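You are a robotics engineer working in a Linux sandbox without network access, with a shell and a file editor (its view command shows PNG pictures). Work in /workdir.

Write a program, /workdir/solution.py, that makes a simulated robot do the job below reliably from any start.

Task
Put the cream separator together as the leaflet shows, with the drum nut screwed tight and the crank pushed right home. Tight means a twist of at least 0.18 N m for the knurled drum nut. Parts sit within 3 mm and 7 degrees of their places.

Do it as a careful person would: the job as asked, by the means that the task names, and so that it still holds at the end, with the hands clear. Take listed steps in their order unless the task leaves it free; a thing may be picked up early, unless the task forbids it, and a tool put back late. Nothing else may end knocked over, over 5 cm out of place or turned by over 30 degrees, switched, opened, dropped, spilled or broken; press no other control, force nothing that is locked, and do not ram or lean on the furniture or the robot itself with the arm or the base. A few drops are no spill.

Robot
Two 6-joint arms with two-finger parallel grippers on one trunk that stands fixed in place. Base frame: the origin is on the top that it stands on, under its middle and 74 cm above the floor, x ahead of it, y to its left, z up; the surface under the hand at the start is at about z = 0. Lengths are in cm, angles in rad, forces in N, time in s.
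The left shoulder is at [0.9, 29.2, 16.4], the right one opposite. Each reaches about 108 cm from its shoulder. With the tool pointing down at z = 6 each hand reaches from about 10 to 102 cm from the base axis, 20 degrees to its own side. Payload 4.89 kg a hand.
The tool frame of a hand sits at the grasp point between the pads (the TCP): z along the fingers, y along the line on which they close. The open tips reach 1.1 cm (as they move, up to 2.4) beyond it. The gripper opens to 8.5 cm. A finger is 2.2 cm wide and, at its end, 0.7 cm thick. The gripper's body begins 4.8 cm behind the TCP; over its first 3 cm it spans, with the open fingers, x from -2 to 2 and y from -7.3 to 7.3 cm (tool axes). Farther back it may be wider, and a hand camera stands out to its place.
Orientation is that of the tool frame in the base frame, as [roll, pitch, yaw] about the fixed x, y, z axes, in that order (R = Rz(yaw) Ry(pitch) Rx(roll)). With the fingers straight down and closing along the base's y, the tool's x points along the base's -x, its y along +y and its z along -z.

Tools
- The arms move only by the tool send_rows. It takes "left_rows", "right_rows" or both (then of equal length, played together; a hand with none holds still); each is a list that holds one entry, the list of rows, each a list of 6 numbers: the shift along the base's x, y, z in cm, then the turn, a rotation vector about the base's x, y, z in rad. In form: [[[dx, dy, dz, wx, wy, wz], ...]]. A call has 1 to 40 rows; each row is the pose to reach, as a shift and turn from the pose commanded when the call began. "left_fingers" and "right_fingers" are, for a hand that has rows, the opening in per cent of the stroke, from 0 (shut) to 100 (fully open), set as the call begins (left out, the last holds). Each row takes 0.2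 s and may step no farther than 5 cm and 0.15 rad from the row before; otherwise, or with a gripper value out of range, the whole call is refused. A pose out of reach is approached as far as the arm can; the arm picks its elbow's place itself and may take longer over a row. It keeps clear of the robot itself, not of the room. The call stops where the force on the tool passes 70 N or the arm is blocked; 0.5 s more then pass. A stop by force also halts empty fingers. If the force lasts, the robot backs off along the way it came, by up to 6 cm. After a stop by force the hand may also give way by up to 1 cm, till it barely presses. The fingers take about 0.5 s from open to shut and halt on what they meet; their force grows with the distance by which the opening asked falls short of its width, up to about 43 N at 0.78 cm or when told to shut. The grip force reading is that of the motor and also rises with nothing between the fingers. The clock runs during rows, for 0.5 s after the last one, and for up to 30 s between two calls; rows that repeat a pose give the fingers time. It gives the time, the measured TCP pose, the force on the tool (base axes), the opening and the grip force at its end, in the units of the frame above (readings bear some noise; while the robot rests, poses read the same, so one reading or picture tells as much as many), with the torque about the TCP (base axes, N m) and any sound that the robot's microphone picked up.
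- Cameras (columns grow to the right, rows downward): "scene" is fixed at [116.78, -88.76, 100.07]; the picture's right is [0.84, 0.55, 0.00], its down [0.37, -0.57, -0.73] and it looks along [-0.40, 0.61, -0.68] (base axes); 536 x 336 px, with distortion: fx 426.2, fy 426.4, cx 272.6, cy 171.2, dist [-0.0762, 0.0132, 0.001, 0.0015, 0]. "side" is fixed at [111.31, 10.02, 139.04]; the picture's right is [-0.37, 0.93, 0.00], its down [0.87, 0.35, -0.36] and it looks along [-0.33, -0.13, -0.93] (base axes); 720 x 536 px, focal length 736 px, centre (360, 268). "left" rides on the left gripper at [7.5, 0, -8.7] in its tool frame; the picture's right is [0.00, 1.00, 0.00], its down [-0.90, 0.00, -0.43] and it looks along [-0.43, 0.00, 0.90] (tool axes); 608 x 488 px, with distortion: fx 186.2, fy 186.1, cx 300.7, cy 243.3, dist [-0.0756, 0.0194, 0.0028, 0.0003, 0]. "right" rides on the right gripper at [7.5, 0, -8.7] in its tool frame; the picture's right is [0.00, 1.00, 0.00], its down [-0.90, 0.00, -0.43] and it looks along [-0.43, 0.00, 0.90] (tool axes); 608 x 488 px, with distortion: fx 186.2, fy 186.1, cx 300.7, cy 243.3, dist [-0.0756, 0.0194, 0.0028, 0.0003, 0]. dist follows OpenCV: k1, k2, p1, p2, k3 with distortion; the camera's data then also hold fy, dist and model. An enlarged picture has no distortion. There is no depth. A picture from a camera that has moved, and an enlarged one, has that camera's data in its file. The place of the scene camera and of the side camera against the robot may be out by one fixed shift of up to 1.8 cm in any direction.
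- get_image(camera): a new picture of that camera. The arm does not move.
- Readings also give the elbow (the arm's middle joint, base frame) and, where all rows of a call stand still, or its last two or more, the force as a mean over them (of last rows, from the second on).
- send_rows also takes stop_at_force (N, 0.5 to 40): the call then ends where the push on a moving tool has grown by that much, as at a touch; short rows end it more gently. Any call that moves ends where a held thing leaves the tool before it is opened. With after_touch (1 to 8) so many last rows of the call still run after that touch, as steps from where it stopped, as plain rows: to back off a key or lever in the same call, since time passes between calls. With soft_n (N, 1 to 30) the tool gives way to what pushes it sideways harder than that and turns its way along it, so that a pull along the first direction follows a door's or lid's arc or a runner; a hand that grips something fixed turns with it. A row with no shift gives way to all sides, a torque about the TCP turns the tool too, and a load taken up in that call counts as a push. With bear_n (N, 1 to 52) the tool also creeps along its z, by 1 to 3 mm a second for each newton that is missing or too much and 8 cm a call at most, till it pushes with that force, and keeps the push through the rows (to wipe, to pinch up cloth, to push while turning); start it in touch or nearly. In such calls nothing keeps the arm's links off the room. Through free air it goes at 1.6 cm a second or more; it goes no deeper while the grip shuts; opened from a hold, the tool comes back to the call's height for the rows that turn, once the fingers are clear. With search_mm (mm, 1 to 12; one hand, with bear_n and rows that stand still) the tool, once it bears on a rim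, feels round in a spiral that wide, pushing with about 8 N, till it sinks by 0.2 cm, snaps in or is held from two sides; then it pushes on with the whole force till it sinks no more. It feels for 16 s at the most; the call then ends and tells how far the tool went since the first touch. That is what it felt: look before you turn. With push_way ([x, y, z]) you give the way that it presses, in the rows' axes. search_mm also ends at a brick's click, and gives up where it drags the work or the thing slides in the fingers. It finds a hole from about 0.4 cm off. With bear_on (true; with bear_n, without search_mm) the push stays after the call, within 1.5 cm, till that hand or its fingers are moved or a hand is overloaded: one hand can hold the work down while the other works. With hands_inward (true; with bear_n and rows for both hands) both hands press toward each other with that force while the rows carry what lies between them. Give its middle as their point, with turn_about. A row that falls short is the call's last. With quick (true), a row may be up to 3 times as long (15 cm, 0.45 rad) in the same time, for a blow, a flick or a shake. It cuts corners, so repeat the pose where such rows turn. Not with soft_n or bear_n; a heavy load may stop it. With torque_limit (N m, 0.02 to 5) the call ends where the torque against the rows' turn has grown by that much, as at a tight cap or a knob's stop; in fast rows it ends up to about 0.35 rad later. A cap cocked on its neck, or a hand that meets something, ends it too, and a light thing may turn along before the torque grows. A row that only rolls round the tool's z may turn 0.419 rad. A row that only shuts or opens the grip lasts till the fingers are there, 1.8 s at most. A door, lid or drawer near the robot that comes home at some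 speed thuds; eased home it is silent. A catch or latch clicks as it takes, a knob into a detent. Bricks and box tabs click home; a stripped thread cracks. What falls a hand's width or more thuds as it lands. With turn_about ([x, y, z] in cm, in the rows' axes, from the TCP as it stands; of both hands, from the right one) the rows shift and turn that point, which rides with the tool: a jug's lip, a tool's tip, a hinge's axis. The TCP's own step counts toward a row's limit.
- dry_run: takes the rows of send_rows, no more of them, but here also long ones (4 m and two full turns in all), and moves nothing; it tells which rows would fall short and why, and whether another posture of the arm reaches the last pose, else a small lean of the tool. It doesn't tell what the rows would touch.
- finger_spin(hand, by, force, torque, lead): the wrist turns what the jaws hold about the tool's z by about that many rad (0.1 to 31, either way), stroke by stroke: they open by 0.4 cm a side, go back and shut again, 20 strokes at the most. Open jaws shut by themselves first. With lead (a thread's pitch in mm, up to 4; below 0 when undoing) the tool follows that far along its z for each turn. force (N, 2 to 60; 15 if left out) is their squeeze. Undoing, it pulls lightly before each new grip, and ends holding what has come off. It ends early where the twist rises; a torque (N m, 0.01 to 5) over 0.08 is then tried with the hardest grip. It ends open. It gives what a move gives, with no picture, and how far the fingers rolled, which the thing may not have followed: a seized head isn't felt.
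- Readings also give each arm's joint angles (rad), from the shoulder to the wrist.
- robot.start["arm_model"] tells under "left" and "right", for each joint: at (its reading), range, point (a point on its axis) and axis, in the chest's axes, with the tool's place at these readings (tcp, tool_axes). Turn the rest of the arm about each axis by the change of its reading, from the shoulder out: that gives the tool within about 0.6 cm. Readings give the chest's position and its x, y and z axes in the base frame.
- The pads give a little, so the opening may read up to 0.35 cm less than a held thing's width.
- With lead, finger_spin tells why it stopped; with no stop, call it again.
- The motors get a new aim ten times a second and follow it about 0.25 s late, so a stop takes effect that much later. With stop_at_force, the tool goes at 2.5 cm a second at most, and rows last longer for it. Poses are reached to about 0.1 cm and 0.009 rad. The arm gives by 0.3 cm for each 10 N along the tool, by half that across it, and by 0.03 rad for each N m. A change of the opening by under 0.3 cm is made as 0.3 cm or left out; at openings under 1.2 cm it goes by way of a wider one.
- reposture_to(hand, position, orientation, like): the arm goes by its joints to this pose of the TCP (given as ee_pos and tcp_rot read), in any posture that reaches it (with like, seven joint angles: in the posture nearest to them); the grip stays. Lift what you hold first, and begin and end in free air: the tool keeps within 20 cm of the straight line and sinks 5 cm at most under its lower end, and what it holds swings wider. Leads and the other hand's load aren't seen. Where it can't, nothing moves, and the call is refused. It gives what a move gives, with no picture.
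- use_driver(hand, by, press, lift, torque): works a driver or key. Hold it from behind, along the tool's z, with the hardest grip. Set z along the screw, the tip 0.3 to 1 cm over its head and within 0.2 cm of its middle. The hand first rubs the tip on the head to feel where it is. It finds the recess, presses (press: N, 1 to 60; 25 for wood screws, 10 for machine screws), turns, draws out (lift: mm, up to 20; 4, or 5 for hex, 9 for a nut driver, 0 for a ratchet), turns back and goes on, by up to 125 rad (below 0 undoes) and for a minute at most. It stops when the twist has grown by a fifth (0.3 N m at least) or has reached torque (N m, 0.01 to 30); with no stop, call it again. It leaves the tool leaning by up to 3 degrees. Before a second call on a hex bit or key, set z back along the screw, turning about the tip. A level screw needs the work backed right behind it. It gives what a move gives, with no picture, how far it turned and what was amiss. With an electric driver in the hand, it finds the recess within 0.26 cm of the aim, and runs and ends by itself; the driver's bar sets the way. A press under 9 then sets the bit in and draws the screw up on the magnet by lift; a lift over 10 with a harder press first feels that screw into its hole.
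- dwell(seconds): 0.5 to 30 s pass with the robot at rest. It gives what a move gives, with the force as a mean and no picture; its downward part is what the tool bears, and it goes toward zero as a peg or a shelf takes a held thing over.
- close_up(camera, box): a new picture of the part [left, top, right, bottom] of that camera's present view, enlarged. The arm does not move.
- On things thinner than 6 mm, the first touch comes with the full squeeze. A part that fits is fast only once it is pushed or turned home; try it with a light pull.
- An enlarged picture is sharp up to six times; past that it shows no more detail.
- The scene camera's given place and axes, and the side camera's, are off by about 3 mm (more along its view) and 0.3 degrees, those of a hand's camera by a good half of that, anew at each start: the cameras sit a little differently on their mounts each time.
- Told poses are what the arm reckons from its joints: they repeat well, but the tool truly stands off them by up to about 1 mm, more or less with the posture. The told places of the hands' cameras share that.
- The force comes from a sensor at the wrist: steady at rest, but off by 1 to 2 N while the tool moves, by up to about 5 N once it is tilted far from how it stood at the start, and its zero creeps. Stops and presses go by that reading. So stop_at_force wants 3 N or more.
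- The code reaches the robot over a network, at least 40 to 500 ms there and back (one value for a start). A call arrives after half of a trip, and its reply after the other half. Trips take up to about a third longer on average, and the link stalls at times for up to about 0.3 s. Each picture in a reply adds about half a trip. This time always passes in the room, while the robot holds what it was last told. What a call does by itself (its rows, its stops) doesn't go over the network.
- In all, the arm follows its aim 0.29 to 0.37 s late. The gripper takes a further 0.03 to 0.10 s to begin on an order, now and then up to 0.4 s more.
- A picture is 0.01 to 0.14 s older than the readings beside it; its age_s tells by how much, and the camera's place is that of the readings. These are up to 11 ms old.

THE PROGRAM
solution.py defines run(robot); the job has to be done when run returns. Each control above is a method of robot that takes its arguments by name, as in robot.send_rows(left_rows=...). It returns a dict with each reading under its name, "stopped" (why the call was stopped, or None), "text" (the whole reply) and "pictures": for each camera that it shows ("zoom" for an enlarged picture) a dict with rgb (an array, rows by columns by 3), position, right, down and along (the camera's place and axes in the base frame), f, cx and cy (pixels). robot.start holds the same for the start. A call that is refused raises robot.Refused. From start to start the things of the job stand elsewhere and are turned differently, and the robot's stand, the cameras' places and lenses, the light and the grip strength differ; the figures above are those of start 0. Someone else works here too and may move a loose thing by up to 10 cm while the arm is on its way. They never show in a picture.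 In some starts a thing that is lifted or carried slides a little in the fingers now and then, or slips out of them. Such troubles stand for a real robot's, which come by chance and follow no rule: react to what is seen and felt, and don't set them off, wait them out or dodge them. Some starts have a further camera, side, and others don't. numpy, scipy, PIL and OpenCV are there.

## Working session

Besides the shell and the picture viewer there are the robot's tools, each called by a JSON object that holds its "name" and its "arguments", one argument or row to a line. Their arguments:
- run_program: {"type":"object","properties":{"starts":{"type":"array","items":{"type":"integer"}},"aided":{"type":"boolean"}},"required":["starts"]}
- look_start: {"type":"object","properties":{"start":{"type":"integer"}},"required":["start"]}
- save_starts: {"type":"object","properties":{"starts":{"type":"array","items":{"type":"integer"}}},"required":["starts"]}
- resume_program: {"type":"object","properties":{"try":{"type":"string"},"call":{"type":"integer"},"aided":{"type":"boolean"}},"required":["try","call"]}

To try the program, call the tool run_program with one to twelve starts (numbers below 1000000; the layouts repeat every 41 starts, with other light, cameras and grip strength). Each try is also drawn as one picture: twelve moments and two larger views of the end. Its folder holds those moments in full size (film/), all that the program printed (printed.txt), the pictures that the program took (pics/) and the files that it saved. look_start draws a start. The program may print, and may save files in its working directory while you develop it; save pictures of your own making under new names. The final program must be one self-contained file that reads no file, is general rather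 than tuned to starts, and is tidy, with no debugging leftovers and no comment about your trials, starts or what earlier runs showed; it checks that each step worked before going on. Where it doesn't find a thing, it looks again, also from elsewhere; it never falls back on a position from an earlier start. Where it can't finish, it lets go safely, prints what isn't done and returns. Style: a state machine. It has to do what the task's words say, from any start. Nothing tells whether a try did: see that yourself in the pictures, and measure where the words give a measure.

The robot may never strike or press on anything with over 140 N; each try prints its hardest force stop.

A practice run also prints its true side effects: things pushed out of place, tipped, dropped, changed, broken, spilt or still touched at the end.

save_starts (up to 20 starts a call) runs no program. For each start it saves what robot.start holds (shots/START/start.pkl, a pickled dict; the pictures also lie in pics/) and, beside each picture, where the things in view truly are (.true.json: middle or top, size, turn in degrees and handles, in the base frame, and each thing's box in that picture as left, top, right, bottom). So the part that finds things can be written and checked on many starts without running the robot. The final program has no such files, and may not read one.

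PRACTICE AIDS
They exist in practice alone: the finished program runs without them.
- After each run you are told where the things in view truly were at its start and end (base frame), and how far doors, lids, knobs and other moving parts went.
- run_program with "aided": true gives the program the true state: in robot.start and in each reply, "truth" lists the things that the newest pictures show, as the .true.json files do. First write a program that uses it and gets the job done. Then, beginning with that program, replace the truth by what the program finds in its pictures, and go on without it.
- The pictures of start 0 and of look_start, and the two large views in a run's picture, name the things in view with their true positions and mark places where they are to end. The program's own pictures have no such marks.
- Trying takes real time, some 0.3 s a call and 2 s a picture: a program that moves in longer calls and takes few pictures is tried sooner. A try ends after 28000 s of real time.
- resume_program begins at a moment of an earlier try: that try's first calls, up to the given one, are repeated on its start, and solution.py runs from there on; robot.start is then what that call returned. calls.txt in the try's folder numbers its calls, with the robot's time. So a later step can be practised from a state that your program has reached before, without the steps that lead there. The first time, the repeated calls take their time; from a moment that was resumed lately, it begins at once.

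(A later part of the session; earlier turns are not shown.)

```bash
cd /workdir/dev; sed -n 372,392p h_job.py; cat f_find.py
```

```text
        press = min(presses, key=lambda plan: plan.cost, default=None)
        if press is None or not self.reach_for(press, ring):
            self.shunned.append(pinch.tool)
            return self.retry("no way to tip it")
        hand.play([press.tool.shifted((0.4 * out - 0.9 * Z) * share) for share in np.arange(1, 9) / 8], stop_at_force=4.0)
        hand.move(hand.pose.shifted(Z * 3), step=1.5)
        ring.pose = ring.pose.shifted(0.2 * out).turned(turn(np.cross(Z, out) * 0.28))
        self.plan, self.tries = pinch, self.tries + 1
        return State.APPROACH if self.tries < TRIES else State.FINISH

    def drag(self):
        """Drags a thing that the fingers can't get round toward free ground."""
        thing = self.target
        options = filter(None, [plan_drag(self.space(hand, thing), thing, self.bench, self.dragged) for hand in self.hands])
        plan, way = min(options, key=lambda option: option[0].cost + (option[0].hand is not self.hand), default=(None, None))
        if plan:
            self.use(plan.hand)
            self.dragged.append(way)
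            if self.travel(plan.tool.shifted(Z * 2.5), 0.0, plan.joints):
                hand = self.hand
                hand.creep(plan.tool.shifted(-Z * 0.8), Z, force=3.0)


# ----------------------------------------------------------------- finding

CELL = 0.28  # the step of the search over the bench
BINS = 12  # edge directions told apart
LEVELS = (0.0, 0.8, 1.7)  # of the bench, the tray and the pegs' shoulders
FLAT = (tray, mat, pedestal)  # what parts lie on at the start
AROUND = np.array([[-1, -1], [1, 1]])  # the corners of a square
ANY_WAY = (0.4, 0.4, 0.4, 0.15, 0.15, 0.15)  # how far the pose of a loose thing is in doubt


class TopView(View):
    """Pictures taken from one place, joined into one that looks straight down. scale holds at this height."""

    def __init__(self, views, height=0.0, area=None, scale=14.0):
        eye = views[0].eye
        if area is None:
            area = np.vstack([view.on_plane(view.size * [[0, 0], [0, 1], [1, 0], [1, 1]], height)[:, :2] for view in views])
        low, high = np.maximum(area.min(axis=0), eye[:2] - 42), np.minimum(area.max(axis=0), eye[:2] + 42)
        size = tuple((np.maximum(high - low, 2)[::-1] * scale).astype(int).tolist())
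        total, weights = np.zeros(size[::-1] + (3,), np.float32), np.zeros(size[::-1], np.float32)
        for view in views:
            lens = np.array([[view.f, 0, view.centre[0]], [0, view.f, view.centre[1]], [0, 0, 1]])
            warp = lens @ view.camera.R.T @ np.c_[Y / scale, X / scale, np.r_[low, height] - view.eye]
            inner = cv2.distanceTransform(np.pad(view.known[1:-1, 1:-1], 1).astype(np.uint8), cv2.DIST_C, 3)
            weight = cv2.warpPerspective(np.minimum(inner, 30) ** 2, warp, size, flags=cv2.WARP_INVERSE_MAP | cv2.INTER_LINEAR)
            blur = 0.35 * view.scale(np.r_[(low + high) / 2, height]) / scale - 0.5
            total += weight[..., None] * cv2.warpPerspective(
                cv2.GaussianBlur(view.rgb, (0, 0), max(blur, 0.01)), warp, size,
                flags=cv2.WARP_INVERSE_MAP | cv2.INTER_CUBIC, borderMode=cv2.BORDER_REPLICATE)
            weights += weight
        rgb = (total / np.maximum(weights, 1e-6)[..., None]).astype(np.uint8)
        cx, cy = (eye[:2] - low)[::-1] * scale + PIXEL_MIDDLE
        super().__init__(dict(rgb=rgb, position=eye, right=Y, along=-Z, f=scale * (eye[2] - height), cx=cx, cy=cy),
                         known=weights > 9)
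        self.blinds = views[0].blinds

    def evidence(self):
        """For each direction, how clear the nearest edge is (0 to 254); 255 where the picture shows nothing."""
        gx, gy = (cv2.Sobel(self.tone, cv2.CV_32F, *order, scale=1 / 8) for order in ((1, 0), (0, 1)))
        stretch, shear = (gx * gx - gy * gy).sum(2), 2 * (gx * gy).sum(2)
        del gx, gy
        angle, size = 0.5 * np.arctan2(shear, stretch), np.sqrt(np.hypot(stretch, shear))
        rows, columns = np.indices(size.shape, np.float32)
        strength = np.maximum(size - 1.5 * self.grain, 0)
        for side in (-1, 1):
            strength *= size >= cv2.remap(size, columns + side * np.cos(angle), rows + side * np.sin(angle), cv2.INTER_LINEAR)
        clear = strength / (strength + 3 * self.grain)
        maps = np.empty((BINS, *size.shape), np.uint8)
        for k in range(BINS):
            aligned = clear * np.exp(-0.5 * (wrap(angle - k * np.pi / BINS, np.pi) / 0.22) ** 2)
            maps[k] = 254 * cv2.blur(cv2.dilate(aligned, np.ones((5, 5))), (3, 3))
        maps[:, cv2.erode(np.pad(self.known[1:-1, 1:-1], 1).astype(np.uint8), np.ones((9, 9))) == 0] = 255
        return maps

    def without(self, things):
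        """This picture, less what these things cover; for the leaflet that takes in its easel."""
        rest, known = copy.copy(self), self.known.astype(np.uint8)
        for thing in things:
            solids = [thing.pose(piece.place(piece.skin(1.0))) for piece in thing.shape.pieces]
            if thing.part is leaflet:
                solids = [np.vstack([solids[0] * [1, 1, top] + 1.5 * side * Y for top in (0, 1) for side in (-1, 1)])]
            for solid in solids:
                cv2.fillConvexPoly(known, cv2.convexHull(self.project(solid).astype(np.int32)), 0)
        rest.known = known > 0
        rest.__dict__.pop("evidence", None)
        return rest

    def unexplained(self, things):
        """This picture, less the edges of these things; what lies on them still shows."""
        rest = self.without([thing for thing in things if thing.part in (leaflet, tub)])
        marks = np.zeros(rest.evidence.shape, np.uint8)
        for thing in things:
            points, ways = thing.shape.edges(thing.pose, self.eye, 0.25)
            world, ways = thing.pose(points), ways @ thing.pose.R.T
            bins = self.bins(world, ways)
            for along in (-0.3, 0, 0.3):
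                pixels = self.project(world + along * ways)
                inside = self.shows(pixels, 0)
                for other in (-1, 0, 1):
                    marks[((bins[inside] + other) % BINS, *pixels[inside].astype(int).T[::-1])] = 255
        for evidence, mark in zip(rest.evidence, marks):
            evidence |= cv2.dilate(mark, np.ones((9, 9)))
        return rest

    def bins(self, points, ways):
        """The number of each edge's direction in the picture."""
        along = self.project(points + 0.01 * ways) - self.project(points)
        return np.round(np.arctan2(-along[:, 0], along[:, 1]) * BINS / np.pi).astype(int) % BINS

    def scores(self, shape, pose, xs, ys):
        """How well the shape's edges show with it shifted to each x and y; NaN where too much of it is out of view."""
        pose = Pose([xs.mean(), ys.mean(), pose.p[2]], pose.R)
        points, ways = shape.edges(pose, self.eye, max(shape.radius / 14, 0.3))
        keep = np.linspace(0, len(points) - 1, min(len(points), 160 if shape.radius > 15 else 90)).astype(int)
        world = pose(points[keep])
        bins = self.bins(world, ways[keep] @ pose.R.T)
        gain = self.f / (self.eye[2] - world[:, 2:])
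        rows = self.centre[1] + gain * (world[:, :1] + xs - pose.p[0] - self.eye[0])
        columns = self.centre[0] + gain * (world[:, 1:2] + ys - pose.p[1] - self.eye[1])
        rows = np.clip(rows + 0.5, 0, self.size[1] - 1).astype(np.int32) + (bins[:, None] * self.size[1]).astype(np.int32)
        columns = np.clip(columns + 0.5, 0, self.size[0] - 1).astype(np.int32)
        values = self.evidence.take((rows * np.int32(self.size[0]))[:, :, None] + columns[:, None, :])
        blind = (values == 255).sum(axis=0, dtype=np.int32)
        total, count = values.sum(axis=0, dtype=np.int32) - 255 * blind, len(keep) - blind
        return np.where(count > (0.3 if shape.radius > 15 else 0.55) * len(keep), total / 254 / (count + 0.1 * blind + 1e-9), np.nan)


def resting(shape, R, level=0.0):
    """The pose with these axes whose lowest point is at this level."""
    return Pose(Z * (level - (shape.hull @ R[2]).min()), R)


def turns(part, tilts, rolls=(0.0,)):
    """The turns in which to look for a part that is rolled about its axis and tilted by these angles."""
    found = []
    for tilt in tilts:
        lying = abs(np.sin(tilt)) > 0.1
        period = FULL if lying else 0 if part.core else part.period
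        for R in [turn(X * tilt) @ turn(Z * roll) for roll in rolls[:None if lying else 1]]:
            reach = np.linalg.norm(((part.shape.hull - part.shape.middle) @ R.T)[:, :2], axis=1).max()
            count = int(np.clip(period * reach / 0.6, 1, 36))
            found += [turn(Z * period * k / count) @ R for k in range(count)]
    return found


def any_turn(part):
    """Turns that take in every way in which a part may lie."""
    tilts = np.linspace(0, np.pi, 9)[:5 if part in REVERSIBLE else 9]
    return turns(part, tilts, np.arange(0, part.period - 0.01, np.pi / 4) if part.period and not part.core else (0.0,))


def scan(part, views, area, axes, levels):
    """The likeliest poses of a part in an area (two corners), with one of these axes and levels, best first."""
    shape, peaks = part.core or part.shape, []
    xs, ys = (np.arange(low, high, CELL) for low, high in zip(*area))
    tiles = [(i, j) for i in np.array_split(np.arange(len(xs)), len(xs) // 90 + 1)
             for j in np.array_split(np.arange(len(ys)), len(ys) // 90 + 1)]
    for R in axes:
        pose, maps = resting(shape, R, np.mean(levels)), []
        for view in views:
            maps.append(np.full((len(xs), len(ys)), np.nan, np.float32))
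            for i, j in tiles:
                maps[-1][np.ix_(i, j)] = view.scores(shape, pose, xs[i], ys[j])
        middle = pose(shape.middle)
        for level in levels:
            shifted, rise = [], level - np.mean(levels)
            for view, scores in zip(views, maps):
                gain = rise / (view.eye[2] - middle[2] - rise)
                shift = gain * (np.array([xs[0], ys[0]]) + middle[:2] - view.eye[:2]) / CELL
                warp = np.array([[1 + gain, 0, shift[1]], [0, 1 + gain, shift[0]]])
                shifted.append(cv2.warpAffine(scores, warp, scores.shape[::-1], borderValue=np.nan,
                                              flags=cv2.INTER_NEAREST | cv2.WARP_INVERSE_MAP))
            joint = np.nansum(shifted, axis=0) / (np.isfinite(shifted).sum(axis=0) + 0.15).astype(np.float32)
            i, j = np.nonzero((joint >= cv2.dilate(joint, np.ones((7, 7)))) & (joint > 0.15))
            for k in np.argsort(-joint[i, j])[:3 * part.count + 4]:
                peaks.append((joint[i[k], j[k]], pose.shifted([xs[i[k]], ys[j[k]], rise])))
    found = []
    for score, pose in sorted(peaks, key=lambda peak: -peak[0]):
        if all(np.linalg.norm((pose(shape.middle) - other(shape.middle))[:2]) > 1.2 or (pose.axis @ other.axis) < 0.8
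               or (part.period and not part.core and abs(pose.R[:, 0] @ other.R[:, 0]) < 0.8) for other in found):
            found.append(pose)
            if len(found) >= 2 * part.count + 8:
                break
    return found


def colour_fits(part, pose, views):
    """Whether the pictures show the part's colour where it would stand."""
    samples, usual = [], [view.rgb[::8, ::8].max(axis=2)[view.known[::8, ::8]] for view in views]
    for view in views:
        points = pose(part.shape.points[::max(len(part.shape.points) // 250, 1)])
        seen = ~part.shape.hides(pose, points + 0.05 * unit(view.eye - points), view.eye)
        pixels = view.project(points[seen] * 0.9 + 0.1 * pose(part.shape.middle))
        pixels = pixels[view.shows(pixels)]
        if len(pixels):
            samples.append(view.sample(view.rgb, pixels).reshape(-1, 3))
    if not samples:
        return False
    r, g, b = np.vstack(samples).T + 6.0
    red, yellow = np.median((r - g) / r), np.median((g - b) / g)
    plain, shade = red < 0.3 and yellow < 0.36, np.quantile(r, 0.3) / np.median(np.concatenate(usual))
    return {"plain": plain, "dark": plain and shade < 0.8, "brass": yellow > 0.4, "red": red > 0.3 and red > yellow,
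            "any": True}[part.colour]


def stands_out(shape, pose, views):
    """How much less warm in colour (0 to 1) a fixture's outline is than the wooden bench beside it."""
    inner, outer, reach = [], [], np.ones((21, 21))
    for view in views:
        mask = cv2.fillConvexPoly(np.zeros(view.known.shape, np.uint8), cv2.convexHull(view.project(pose(shape.hull)).astype(np.int32)), 1)
        for found, ring in ((inner, mask > cv2.erode(mask, reach)), (outer, mask < cv2.dilate(mask, reach))):
            r, _, b = view.rgb[ring & view.known].T + 6.0
            found += list((r - b) / (r + b))
    return float(np.clip((np.mean(outer) - np.mean(inner)) / 0.25, 0, 1)) if inner and outer else 0.0


class Thing:
    """One thing on the bench."""

    def __init__(self, part, pose, support=1.0):
        self.part, self.shape, self.pose, self.support = part, part.shape, pose, support

    @property
    def middle(self):
        return self.pose(self.shape.middle)

    @property
    def points(self):
        return self.pose(self.shape.points)

    @property
    def bottom(self):
        return float(self.pose(self.shape.hull)[:, 2].min())

    @property
    def top(self):
        return float(self.pose(self.shape.hull)[:, 2].max())

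    def footprint(self):
        return set(map(tuple, np.floor(self.points[:, :2] / 0.7).astype(int).tolist()))


def best_turn(part, pose, views):
    """The pose turned about its axis to where the part's edges show best."""
    turned = [pose @ Pose(R=turn(Z * yaw)) for yaw in np.arange(0, part.period, 0.1)]
    return max(turned, key=lambda p: np.nansum([view.scores(part.shape, p, p.p[:1], p.p[1:2]) for view in views]))


def refine(part, pose, views, free=ANY_WAY):
    """Fits a pose that the scan has found."""
    if part.core:
        pose = best_turn(part, fit_shape(part.core, pose, views, (0.4, 0.4, 0.1, 0, 0, 0), blurs=(0.25, 0.12)).pose, views)
    if part in FIXTURES or part is stand:
        pose, free = Pose(pose.p * [1, 1, 0], pose.R), (0.4, 0.4, 0.03, 0, 0, 0.03)
    fit = fit_shape(part.shape, pose, views, free, blurs=(0.3, 0.15, 0.07))
    return Thing(part, fit.pose, fit.support * (stands_out(part.shape, fit.pose, views) if part in FIXTURES else 1))


def candidates(wanted, views, area, taken, yaws):
    """What in an area may be one of the wanted things (one entry for each), as they are wont to lie."""
    found = []
    for part in dict.fromkeys(wanted):
        axes = [turn(Z * yaw) for yaw in np.radians(yaws)] if part in FIXTURES else turns(part, part.tilts)
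        levels = LEVELS[:1 if part in FIXTURES or part is stand else 3 if part in (seal, disc, brass_cone) else 2]
        poses = [pose for pose in scan(part, views, area, axes, levels) if colour_fits(part, pose, views)]
        found += [refine(part, pose, views) for pose in poses[:2 * wanted.count(part) + 3 + len(yaws) // 8]]
    for holder in [thing.pose(HOLDER) for thing in taken if thing.part is tray and stopper in wanted]:
        if (area[0] < holder[:2]).all() and (holder[:2] < area[1]).all():
            pose = best_turn(stopper, Pose(holder), views)
            found.append(refine(stopper, pose, views, (0.2, 0.2, 0.02, 0.02, 0.02, 0.15)))
    return found


def best_of(things, wanted, taken, support):
    """The best-supported of these things that are wanted and leave room for each other and for those taken."""
    wanted, chosen = list(wanted), []
    covered = [thing.footprint() for thing in taken if thing.part not in FIXTURES]
    for thing in sorted(things, key=lambda thing: -thing.support):
        ground = thing.footprint()
        if (thing.part in wanted and thing.support > support and -0.8 < thing.bottom < 4
                and all(len(ground & other) < 0.45 * min(len(ground), len(other)) for other in covered)):
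            wanted.remove(thing.part)
            chosen.append(thing)
            covered += [] if thing.part in FIXTURES else [ground]
    return chosen


def find(wanted, sights, taken=(), rounds=((0.5, ()), (0.33, ()))):
    """Looks for the wanted things in sights (pairs of views and an area), each round in what is still unexplained.

    A round gives the support that a thing needs and, for fixtures, their headings.
    """
    wanted, found = list(wanted), []
    for support, yaws in rounds:
        known = [thing for thing in [*taken, *found] if thing.part not in FLAT]
        seen = [thing for views, area in sights if wanted
                for thing in candidates(wanted, [view.without(known) for view in views], area, taken, yaws)]
        for thing in best_of(seen, wanted, known, support):
            wanted.remove(thing.part)
            found.append(thing)
    return found


def beside(thing, known):
    """The shapes and poses of the known things that may hide this one."""
    return [(other.shape, other.pose) for other in known if other is not thing and other.part is not leaflet
            and np.linalg.norm(other.middle - thing.middle) < other.shape.radius + thing.shape.radius + 4]


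def settle(thing, views, known, blurs):
    """Fits a thing that may lie any way. Its support counts for less where the known things hide much of it."""
    views = [view for view in views if view.shows(view.project([thing.middle]), 0)[0]]
    fit = fit_shape(thing.shape, thing.pose, views, ANY_WAY, beside(thing, known), blurs)
    whole = fit_shape(thing.shape, fit.pose, views, np.zeros(6), (), blurs[-1:])
    thing.pose, thing.support = fit.pose, fit.support * min(1.3 * fit.count / max(whole.count, 1), 1)
    if thing.part in REVERSIBLE and thing.pose.tilt > np.pi / 2:
        thing.pose = thing.pose.turned(turn(thing.pose.R[:, 0] * np.pi), thing.middle)
    twin = any(other is not thing and np.linalg.norm(other.middle - thing.middle) < 0.4 for other in known if other.part not in FLAT)
    if twin or thing.bottom < -0.5 or not colour_fits(thing.part, thing.pose, views):
        thing.support = 0.0
    return thing


def locate(part, sights, area, known):
    """Where in an area a part may be, lying any way up and perhaps on the known things; best first.

    Each of sights is a list of pictures taken from one place.
    """
    reach, frame = part.shape.radius, (2 * part.shape.radius + 3) * AROUND
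    tops = [TopView(sight, 0.0, area + frame) for sight in sights]
    found = candidates([part], [top.without([thing for thing in known if thing.part not in FLAT]) for top in tops], area, known, ())
    under = np.vstack([np.c_[area, (0, 0)], *[thing.points for thing in known if thing.part not in (leaflet, tub)]])
    under = under[((under[:, :2] >= area[0]) & (under[:, :2] <= area[1])).all(axis=1)]
    for levels in np.arange(32).reshape(-1, 4) * 0.85:
        high = under[under[:, 2] >= levels[0], :2]
        if len(high):
            region = np.array([np.maximum(high.min(axis=0) - reach, area[0]), np.minimum(high.max(axis=0) + reach, area[1])])
            tops = [TopView(sight, levels.mean(), region + frame).unexplained(known) for sight in sights]
            for pose in [pose for pose in scan(part, tops, region, any_turn(part), levels) if colour_fits(part, pose, tops)][:8]:
                if part.core:
                    pose = best_turn(part, fit_shape(part.core, pose, tops, ANY_WAY, blurs=(0.3, 0.15)).pose, tops)
                found.append(Thing(part, pose))
    found = [settle(thing, list(itertools.chain(*sights)), known, (0.3, 0.15, 0.07)) for thing in found]
    found.sort(key=lambda thing: -thing.support)
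    return [thing for i, thing in enumerate(found) if not any(
        np.linalg.norm(thing.middle - other.middle) < 0.7 and thing.pose.axis @ other.pose.axis > 0.9 for other in found[:i])]
```

```bash
cd /workdir/dev; cat e_hand.py z_dev.py; cat b_parts.py
```

```text
class Hand:
    """One arm with its gripper and camera."""

    def __init__(self, link, side):
        self.link, self.side = link, side
        start = link.robot.start
        self.arm = Arm(start, side)
        picture = start["pictures"][side]
        self.lens = float(picture["f"]), np.array([picture["cx"], picture["cy"]]), np.array(picture["rgb"].shape[1::-1])
        self.mount = self.pose.inv() @ View(picture).camera
        self.correction = Pose()  # of the camera's place on its mount
        self.held = None  # the thing in the fingers
        self.hold = Pose()  # its pose in the tool's frame
        self.slipped = False  # whether the robot has felt it leave the fingers

    def reading(self, name):
        return np.array(self.link.last[f"{self.side}_{name}"], float)

    @property
    def pose(self):
        return Pose(self.reading("ee_pos"), Rotation.from_euler("xyz", self.reading("tcp_rot")).as_matrix())

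    @property
    def joints(self):
        return self.reading("joint angles")[Arm.JOINTS]

    @property
    def opening(self):
        return float(self.reading("gripper_width"))

    @property
    def force(self):
        return self.reading("mean force" if f"{self.side}_mean force" in self.link.last else "contact_force")

    @property
    def camera(self):
        return self.pose @ self.mount @ self.correction

    @property
    def blinds(self):
        """What of this arm may hide things from a camera."""
        return [(gripper(self.opening), self.pose), (Balls(*self.arm.links(self.joints)), Pose())]

    @property
    def load(self):
        """The pose of the held thing."""
        return self.pose @ self.hold

    def play(self, poses, opening=None, **options):
        """Sends poses as rows. Gives why the hand stopped early, or None."""
        if opening is not None:
            options[f"{self.side}_fingers"] = float(np.clip(opening / 8.5 * 100, 0, 100))
        start = self.pose
        while poses:
            rows = []
            for pose in poses[:40]:
                w = rotvec_of(pose.R @ start.R.T)
                if rows and np.linalg.norm(w) > 2.9:
                    break
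                rows.append([float(v) for v in np.r_[pose.p - start.p, w]])
            stopped = self.link.call("send_rows", **{f"{self.side}_rows": [rows]}, **options)["stopped"]
            if stopped:
                self.slipped |= "left the tool" in stopped
                return stopped
            poses, start = poses[len(rows):], poses[len(rows) - 1]
        return None

    def move(self, *legs, step=4.0, opening=None, **options):
        """Goes through legs, each a pose or a list of poses, easing off at the end of each."""
        poses, here = [], self.pose
        for leg in legs:
            poses += eased([here] + (leg if isinstance(leg, list) else [leg]), step)
            here = poses[-1]
        return self.play(poses + [here], opening, **options)

    def creep(self, goal, way, marks=(), force=4.0):
        """Goes to goal against the direction way till the tool meets something; slowly at the end and at marks."""
        left = float((self.pose.p - goal.p) @ way)
        poses = eased([self.pose, goal.shifted(way * left)], 0.6)
        while left > 0:
            slow = min(abs(left - mark) for mark in (0, *marks))
            left = max(left - np.clip(slow - 0.35, 0.1, 0.45), 0)
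            poses.append(goal.shifted(way * left))
        return self.play(poses + [goal], stop_at_force=force)

    def bear(self, way, force, rows=5, **options):
        """Presses along way with this force."""
        return self.play([self.pose] * rows, bear_n=force, push_way=[float(v) for v in way], **options)

    def fingers(self, opening):
        return self.play([self.pose] * 3, opening)

    def look(self, points, margin=1.0):
        """An enlarged picture that takes in these points."""
        f, centre, size = self.lens
        q = self.camera.inv()(np.atleast_2d(points))
        depth = np.maximum(q[:, 2:], 3.0)
        pixels, pad = centre + f * q[:, :2] / depth, f * margin / depth
        low, high = np.clip((pixels - pad).min(axis=0), 0, size), np.clip((pixels + pad).max(axis=0), 0, size)
        half = size / 2 * np.clip(((high - low) / size).max(), 1 / 6, 1)
        middle = np.clip((low + high) / 2, half, size - half)
        box = [int(round(v)) for v in np.r_[middle - half, middle + half]]
        view = View(self.link.call("close_up", camera=self.side, box=box)["pictures"]["zoom"], self.correction)
        view.blinds = self.blinds[:1]
        return view


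class Onlooker:
    """The fixed scene camera. Its told place is off, so each picture is lined up on the machine."""

    def __init__(self, link):
        self.link, self.whole = link, View(link.robot.start["pictures"]["scene"])
        self.error = None  # by how much things seem shifted

    def look(self, point, machine, blinds, others=()):
        """A list of one enlarged picture round a point near the machine, or of none if it can't be lined up."""
        half = self.whole.size / 12
        middle = np.clip(self.whole.project(point + (0 if self.error is None else self.error)), half, self.whole.size - half)
        box = [int(round(v)) for v in np.r_[middle - half, middle + half]]
        view = View(self.link.call("close_up", camera="scene", box=box)["pictures"]["zoom"])
        told, steps = view.camera, np.arange(-2.8, 2.9, 0.4)

        def line_up(error, free, blurs):
            view.camera, view.blinds = told.shifted(-error), blinds
            fit = fit_shape(machine.shape, machine.pose, [view], np.r_[free, 0, 0, 0], others, blurs, told.R)
            return fit.support * (fit.count > 60), error + fit.pose.p - machine.pose.p

        errors = [self.error]
        if self.error is None:
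            errors = [told.R @ (a, b, 0) for a in steps for b in steps]
            errors = sorted(errors, key=lambda error: -line_up(error, (0, 0, 0), (0.15,))[0])[:6]
        support, error = max((line_up(error, (0.2, 0.2, 0.3), (0.15, 0.08, 0.04)) for error in errors), key=lambda fit: fit[0])
        if support < 0.25:
            return []
        view.camera, self.error = told.shifted(-error), error
        return [view]


def pointing_down(position, yaw=0.0):
    return Pose(position, turn(Z * yaw) @ DOWN)


def eased(path, step, turn_step=0.13):
    """Poses for rows along a path, with short rows at both ends."""
    lengths = [max(np.linalg.norm(b.p - a.p) / step, np.linalg.norm(rotvec_of(b.R @ a.R.T)) / turn_step, 1e-6)
               for a, b in zip(path, path[1:])]
    marks = np.r_[0, np.cumsum(lengths)]
    for count in range(1, 400):
        speeds = np.minimum(np.minimum(np.arange(count) + 1, count - np.arange(count)) * 0.34, 1)
        if speeds.sum() >= marks[-1]:
            break
    poses = []
    for mark in np.cumsum(speeds) / speeds.sum() * marks[-1]:
        i = min(np.searchsorted(marks, mark), len(lengths)) - 1
        poses.append(path[i].toward(path[i + 1], (mark - marks[i]) / lengths[i]))
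    return poses


class Link:
    """The connection to the robot; keeps the newest readings."""

    def __init__(self, robot):
        self.robot, self.last = robot, robot.start

    def call(self, control, **arguments):
        reply = getattr(self.robot, control)(**arguments)
        self.last = reply if "left_ee_pos" in reply else {**self.last, **reply}
        return reply


# ---- development logging (not part of the final program)
import time, pickle
def r2(v,n=2): return np.round(np.asarray(v,float),n).tolist()
def ps(P): return '%s y%.0f t%.1f'%(r2(P.p),np.degrees(P.yaw),np.degrees(P.tilt))
NAMES={'stand':'separator stand','seal':'drum seal','distributor':'milk distributor','hood':'drum hood','float':'milk float','stopper':'milk stopper','crank':'separator crank'}
SHAPES={id(p.shape):p.name for p in PARTS+FIXTURES+[stand]}
DEV={'job':None,'n':0,'state':'','truth':[]}
_fit=fit_shape
def fit_shape(shape,pose,views,free,others=(),*a,**k):
    f=_fit(shape,pose,views,free,others,*a,**k)
    if views and not isinstance(views[0],TopView) and not DEV.get('quiet'):
        name=SHAPES.get(id(shape),'machine'); m=f.pose(shape.middle)
        T=sorted([t for t in DEV['truth'] if t['name']==NAMES.get(name,name)],key=lambda t:np.linalg.norm(m-t['centre']))
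        print('      fit %s s%.2f n%d d%s -> %s'%(name,f.support,f.count,r2(f.pose.p-pose.p),ps(f.pose)),('err %s t%s'%(r2(m-T[0]['centre']),T[0]['tilt']) if T else ''),'#%d'%DEV['n'])
        v=views[-1]; im=v.rgb[:,:,::-1].copy(); pts,_=seen_edges(shape,f.pose,v,others)
        for u,w in v.project(f.pose(pts)):
            if abs(u)<5000 and abs(w)<5000: cv2.circle(im,(int(u*16),int(w*16)),14,(0,255,0),-1,cv2.LINE_AA,4)
        cv2.imwrite('o%03d_%s_%s.jpg'%(DEV['n'],DEV['state'],name.replace(' ','_')),im,[1,80]); DEV['n']+=1
    return f
_call=Link.call
def call(self,control,**a):
    r=_call(self,control,**a); DEV['calls']=DEV.get('calls',0)+1
    if r.get('truth'): DEV['truth']=r['truth']
    job=DEV['job']; h=job.hand
    opts={k:(r2(v) if not isinstance(v,str) else v) for k,v in a.items() if not k.endswith('_rows') and k not in('hand','push_way')}
    notes=[l[:230] for l in r['text'].split('\n') if not l.startswith(('clock','left_','right_','chest','stops so far','Nothing in')) and 'joints allow' not in l and 'changed by as much as was asked' not in l and l.strip()]
    if control!='close_up' and (notes or r['stopped'] or set(opts)-{'left_fingers','right_fingers'} or opts):
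        print('    c%d %s %s -> %s w%.2f F%s T%s'%(DEV['calls'],control.replace('send_rows',''),str(opts).replace("'",''),r2(h.pose.p),h.opening,r2(h.force,1),r2(h.reading('torque'))),('load '+ps(h.load)) if h.held else '',' | '.join(notes))
    return r
Link.call=call
def logged(name):
    f=getattr(Job,name)
    def g(self):
        DEV['job']=self; DEV['state']=name; t=time.process_time()
        print('%s %s %s t=%.0f c%d'%(name.upper(),STEPS[self.done].part.name if self.done<len(STEPS) else '',self.hand.side,self.link.last['clock'],DEV.get('calls',0)),flush=True)
        s=f(self)
        if name=='survey' and self.machine:
            for h in self.hands: print('   calib',h.side,r2(h.correction.p),r2(np.degrees(rotvec_of(h.correction.R))))
            print('   '+'; '.join('%s %s %.2f'%(t.part.name,ps(t.pose),t.support) for t in [self.machine]+self.fixtures+self.loose),'missing',[p.name for p in self.missing()])
            pickle.dump([(t.part.name,t.pose.p,t.pose.R,t.support) for t in [self.machine]+self.fixtures+self.loose],open('found.pkl','wb'))
        if name=='search': print('   '+'; '.join('%s %s %.2f'%(t.part.name,ps(t.pose),t.support) for t in self.loose if t.part is self.step.part),'missing',[p.name for p in self.missing()])
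        if name in('choose','approach','carry') and self.plan: print('      plan',self.hand.side,'cost %.2f lean %.0f'%(self.plan.cost,np.degrees(lean_of(self.plan.tool))),r2(self.plan.tool.p),'j',r2(self.plan.joints,1),'cpu %.1f'%(time.process_time()-t))
        return s
    setattr(Job,name,g)
for s_ in State:
    if s_ is not State.END: logged(s_.name.lower())

_onlook=Onlooker.look
def onlook(self,point,machine,blinds,others=()):
    DEV['quiet']=True; t=time.process_time()
    v=_onlook(self,point,machine,blinds,others); DEV['quiet']=False
    s=_fit(machine.shape,machine.pose,v,np.zeros(6),others,(0.04,)) if v else Fit(None)
    print('      onlook',len(v),None if self.error is None else r2(self.error),'s%.2f n%d cpu%.1f'%(s.support,s.count,time.process_time()-t))
    return v
Onlooker.look=onlook

import sys
_run=run
def run(robot):
    sys.stdout=open('log.txt','w',buffering=1)
    try: _run(robot)
    except Exception:
        import traceback; print('crash',traceback.format_exc()[-500:].replace('\n',' | '))
    finally: sys.stdout=sys.__stdout__; print(''.join(l for l in open('log.txt') if l[0].islower() or l.startswith(('Not put','The '))) [-700:])

def raw_view(v): return dict(jpg=cv2.imencode('.png',v.rgb)[1],p=v.camera.p,R=v.camera.R,f=v.f,centre=v.centre,blind=[(b.p,b.R) for _,b in v.blinds[:1]])
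def raw_things(ts): return [(t.part.name,t.pose.p,t.pose.R,t.support) for t in ts]
def truth_of(part,m):
    T=sorted([t for t in DEV['truth'] if t['name']==NAMES.get(part.name,part.name)],key=lambda t:np.linalg.norm(m-t['centre']))
    return ('err %s t%s'%(r2(m-T[0]['centre'],1),T[0]['tilt'])) if T else ''
_locate=locate
def locate(part,sights,area,known):
    DEV['quiet']=True; t=time.process_time(); n=DEV['loc']=DEV.get('loc',0)+1
    pickle.dump(dict(part=part.name,sights=[[raw_view(v) for v in s] for s in sights],area=area,known=raw_things(known),done=DEV['job'].done,truth=DEV['truth']),open('loc%02d.pkl'%n,'wb'))
    r=_locate(part,sights,area,known); DEV['quiet']=False
    print('      locate L%d %s cpu%.0f:'%(n,part.name,time.process_time()-t),'; '.join('%s %.2f %s'%(ps(x.pose),x.support,truth_of(part,x.middle)) for x in r[:3]))
    return r
_recheck=Job.recheck
def recheck(self,sights):
    DEV['quiet']=True; before={t:t.pose for t in self.loose}; _recheck(self,sights); DEV['quiet']=False
    ch=['%s %s'%(t.part.name,'gone %.2f'%t.support if t not in self.loose else 'moved %s %.2f'%(r2(t.pose.p-P.p),t.support)) for t,P in before.items() if t not in self.loose or t.pose is not P]
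    if ch: print('      recheck','; '.join(ch))
Job.recheck=recheck
_retry=Job.retry
def retry(self,why,*a):
    if 'left the' in why: print('      LOST at',r2(self.spot,1),'stand',r2(self.machine.pose.p[:2],1))
    return _retry(self,why,*a)
Job.retry=retry

# ------------------------------------------------------------------- parts
# A part's origin is the middle of its underside, z its axis.

ALONG_X = turn(Y * np.pi / 2)


def rod(a, b, radius):
    a, b = np.array(a, float), np.array(b, float)
    length = np.linalg.norm(b - a)
    return Lathe([(0, 0), (radius, 0), (radius, length), (0, length)], Pose(a, swing(Z, b - a)), plain=(1, 2))


def link(a, b, width, thickness):
    """A flat bar between two points (y, z) of the gripper."""
    a, b = np.r_[0, a], np.r_[0, b]
    return Block((-width / 2, -thickness / 2, -0.5), (width / 2, thickness / 2, np.linalg.norm(b - a) + 0.5),
                 Pose(a, turn(-X * np.arctan2(b[1] - a[1], b[2] - a[2]))))


def tip_reach(opening):
    """How far the finger tips stand beyond the TCP."""
    return -3.3 + float(np.sqrt(5.72 ** 2 - (opening / 2 - 0.6) ** 2))


@functools.lru_cache(maxsize=None)
def gripper_shape(opening):
    half, tip, shut = opening / 2, tip_reach(opening), 1 - opening / 8.5
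    pieces = [Block((-2, -3.7, -8), (2, 3.7, -6)), Block((-2, -2.2, -6), (2, 2.2, -4.8)),
              Block((-4.5, -2, -12.5), (-2, 2, -8.3)), Block((3, -1.6, -12.5), (9.8, 1.6, -9.2)),
              Lathe([(0, -19), (4, -19), (4, -13), (3.8, -7.5), (0, -7.5)])]
    for s in (-1, 1):
        pieces += [Block((-1.1, s * half, tip - 3.75), (1.1, s * (half + 0.7), tip)),
                   Block((-0.8, s * (half + 0.7), tip - 4.4), (0.8, s * (half + 1.35), tip - 0.6)),
                   link((s * (half + 0.75), tip - 4.45), (s * (half + 2.55), tip - 5.1), 2.7, 1.1),
                   link((s * 1.32, -7.75), (s * (half + 0.75), tip - 4.45), 3.8, 1.1),
                   link((s * (half + 2.55), tip - 5.1), (s * (6.3 - 0.75 * shut), -8.7 + 2.4 * shut), 2.2, 1.2)]
    return Shape(*pieces)


def gripper(opening):
    return gripper_shape(round(float(np.clip(opening, 0, 8.5)), 1))


SEAT_LEVEL = 5.4  # of the stand's steel plate
SHAFT_LEVEL = 7.5  # of the crank shaft
SHAFT_END = 10.9

STAND = Shape(
    Lathe([(4.6, 1.4), (4.6, 5.0), (4.65, 5.0), (4.65, SEAT_LEVEL), (3.98, SEAT_LEVEL), (3.98, 6.3), (3.82, 6.5),
           (3.68, 6.5), (3.68, SEAT_LEVEL), (0, SEAT_LEVEL)], plain=(0, 1)),
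    Block((-0.5, -0.5, SEAT_LEVEL), (0.5, 0.5, 6.7)),
    Block((8.6, -0.5, SHAFT_LEVEL - 0.5), (SHAFT_END, 0.5, SHAFT_LEVEL + 0.5)),
    Lathe([(0, 5.6), (2.8, 5.9), (2.8, 8.4), (0, 8.8)], Pose((0, 0, SHAFT_LEVEL), ALONG_X)),
    Block((5.75, -1.77, 1.4), (8.45, 1.77, 5.4)),
    Block((-6.4, -6.2, 0.2), (8.8, 6.2, 1.35), trim=1.8))
DRUM = Shape(
    Lathe([(0, 1.5), (3.1, 1.5), (3.1, 1.8), (2.47, 1.8), (2.47, 2.02), (2.3, 2.2), (0.6, 2.2), (0.6, 9.62),
           (0.48, 9.8), (0, 9.8)]),
    Block((-1.27, -1.27, 0), (1.27, 1.27, 1.5)))
SEAL = Shape(Lathe([(2.54, 0), (3.05, 0), (3.05, 0.4), (2.54, 0.4), (2.54, 0)]))
DISTRIBUTOR = Shape(Lathe([(0.76, 0), (2.15, 0), (2.15, 0.08), (0.97, 1.2), (0.85, 1.2), (0.85, 4.5), (0.77, 4.6),
                           (0.64, 4.6), (0.64, 0.12), (0.76, 0)]))
DISC = Shape(Lathe([(2.36, 0), (2.6, 0), (1.3, 1.28), (1.3, 1.42), (1.14, 1.61), (0.915, 1.61), (0.915, 1.22),
                    (1.22, 1.22), (2.36, 0)]))
BRASS_CONE = Shape(Lathe([(2.36, 0), (2.6, 0), (1.31, 1.27), (1.31, 1.42), (1.0, 1.42), (1.0, 2.2), (0.66, 2.2),
                          (0.66, 1.25), (1.22, 1.25), (2.36, 0)]))
HOOD = Shape(Lathe([(2.83, 0), (3, 0), (3, 4), (1.5, 5.5), (1.5, 6.3), (0.65, 6.3), (0.65, 6.15), (2.73, 3.9),
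                    (2.73, 0.15), (2.83, 0)], plain=(7,)))
NUT = Shape(Lathe([(0.63, 0), (1.5, 0), (1.5, 1.0), (1.45, 1.1), (0.63, 1.1), (0.63, 0)], plain=(2,)))
STEEL_SPOUT = Shape(
    Lathe([(4.11, 0), (4.3, 0), (4.3, 5), (3.95, 5), (3.95, 5.6), (3.79, 5.8), (3.65, 5.8), (3.65, 5), (4.01, 4.7),
           (4.01, 0.15), (4.11, 0)], plain=(8,)),
    rod((4.2, 0, 3.5), (9.15, 0, 2.95), 0.65), rod((9.15, 0, 2.95), (10, 0, 2), 0.65))
CREAM_SPOUT = Shape(
    Lathe([(4.11, 0), (4.3, 0), (4.3, 3.55), (2.42, 4.85), (2.42, 5.92), (2.18, 5.92), (2.06, 5.77), (2.06, 4.85),
           (4.01, 3.45), (4.01, 0.15), (4.11, 0)], plain=(8,)),
    rod((4.2, 0, 2.6), (9.15, 0, 2.05), 0.68), rod((9.15, 0, 2.05), (10.1, 0, 1), 0.68))
CHAMBER = Shape(Lathe([(0, 0), (1.85, 0), (2.03, 0.3), (2.03, 0.7), (2.9, 0.7), (2.9, 3.18), (2.78, 3.3), (2.6, 3.3),
                       (2.6, 1), (0, 1)], plain=(2,)))
FLOAT = Shape(Lathe([(0, 0), (2.05, 0), (2.2, 0.15), (2.2, 0.82), (2.05, 1.02), (0.6, 1.02), (0.6, 1.9), (0.5, 2),
                     (0, 2)]))
TANK = Shape(Lathe([(0, 0.8), (3.05, 0.8), (3.11, 0), (3.35, 0), (3.35, 0.8), (6.28, 2.73), (6.7, 6.2), (6.83, 6.4),
                    (6.67, 6.6), (6.5, 6.35), (6.08, 2.78), (3.08, 1), (0.9, 1), (0.9, 2.6), (0.62, 2.6), (0.62, 1),
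                    (0, 1)], plain=(6, 8)))
STOPPER = Shape(Lathe([(0, 0), (0.33, 0), (0.5, 0.3), (0.5, 6.3)]), Block((-1.7, -0.57, 6.3), (1.7, 0.57, 7.5), trim=0.15))
# The crank's origin is the mouth of its socket; x runs out along the shaft, z from the handle to the hub.
CRANK = Shape(Block((0, -1, -1), (2.4, 1, 1)), Block((1.5, -0.55, -5.85), (2.4, 0.55, -1), trim=0.15),
              Lathe([(0, 0), (0.7, 0), (1, 0.45), (1, 3.75), (0.7, 4.2), (0, 4.2)], Pose((2.4, 0, -5), ALONG_X), plain=(2, 3)))
PEG = [(0.95, 0.8), (0.95, 2.9), (0.72, 2.9), (0.72, 3.3), (0, 3.3)]
PEDESTAL = Shape(Lathe([(2.64, 0.8), (2.64, 1.7), (2.08, 1.7), (2.08, 2.1), (0, 2.1)]))  # the seal's, at the tray's origin
HOLDER = np.array([8.4, 8.4, 0.8])  # the foot of the stopper's holder
TRAY = Shape(
    Block((-4.25, -12.65, 0), (29.45, 21.05, 0.8)), Block((-0.42, -8.82, 0.8), (0.42, -7.98, 1.7)),
    Block(HOLDER - [1.12, 1.12, 0], HOLDER + [1.12, 1.12, 1.6]),
    *[Lathe(PEG, Pose((x, y, 0))) for x in (16.8, 25.2) for y in (-8.4, 0, 8.4, 16.8)])
MAT = Shape(Block((-16.85, -12.45, 0), (16.85, 12.45, 0.8)))
TUB = Shape(Block((-13.4, -8.1, 0), (13.4, 8.1, 8), trim=2))
LEAFLET = Shape(Block((-0.3, -21, 0.2), (0, 21, 30.2), Pose(R=turn(-Y * np.pi / 6))))
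```

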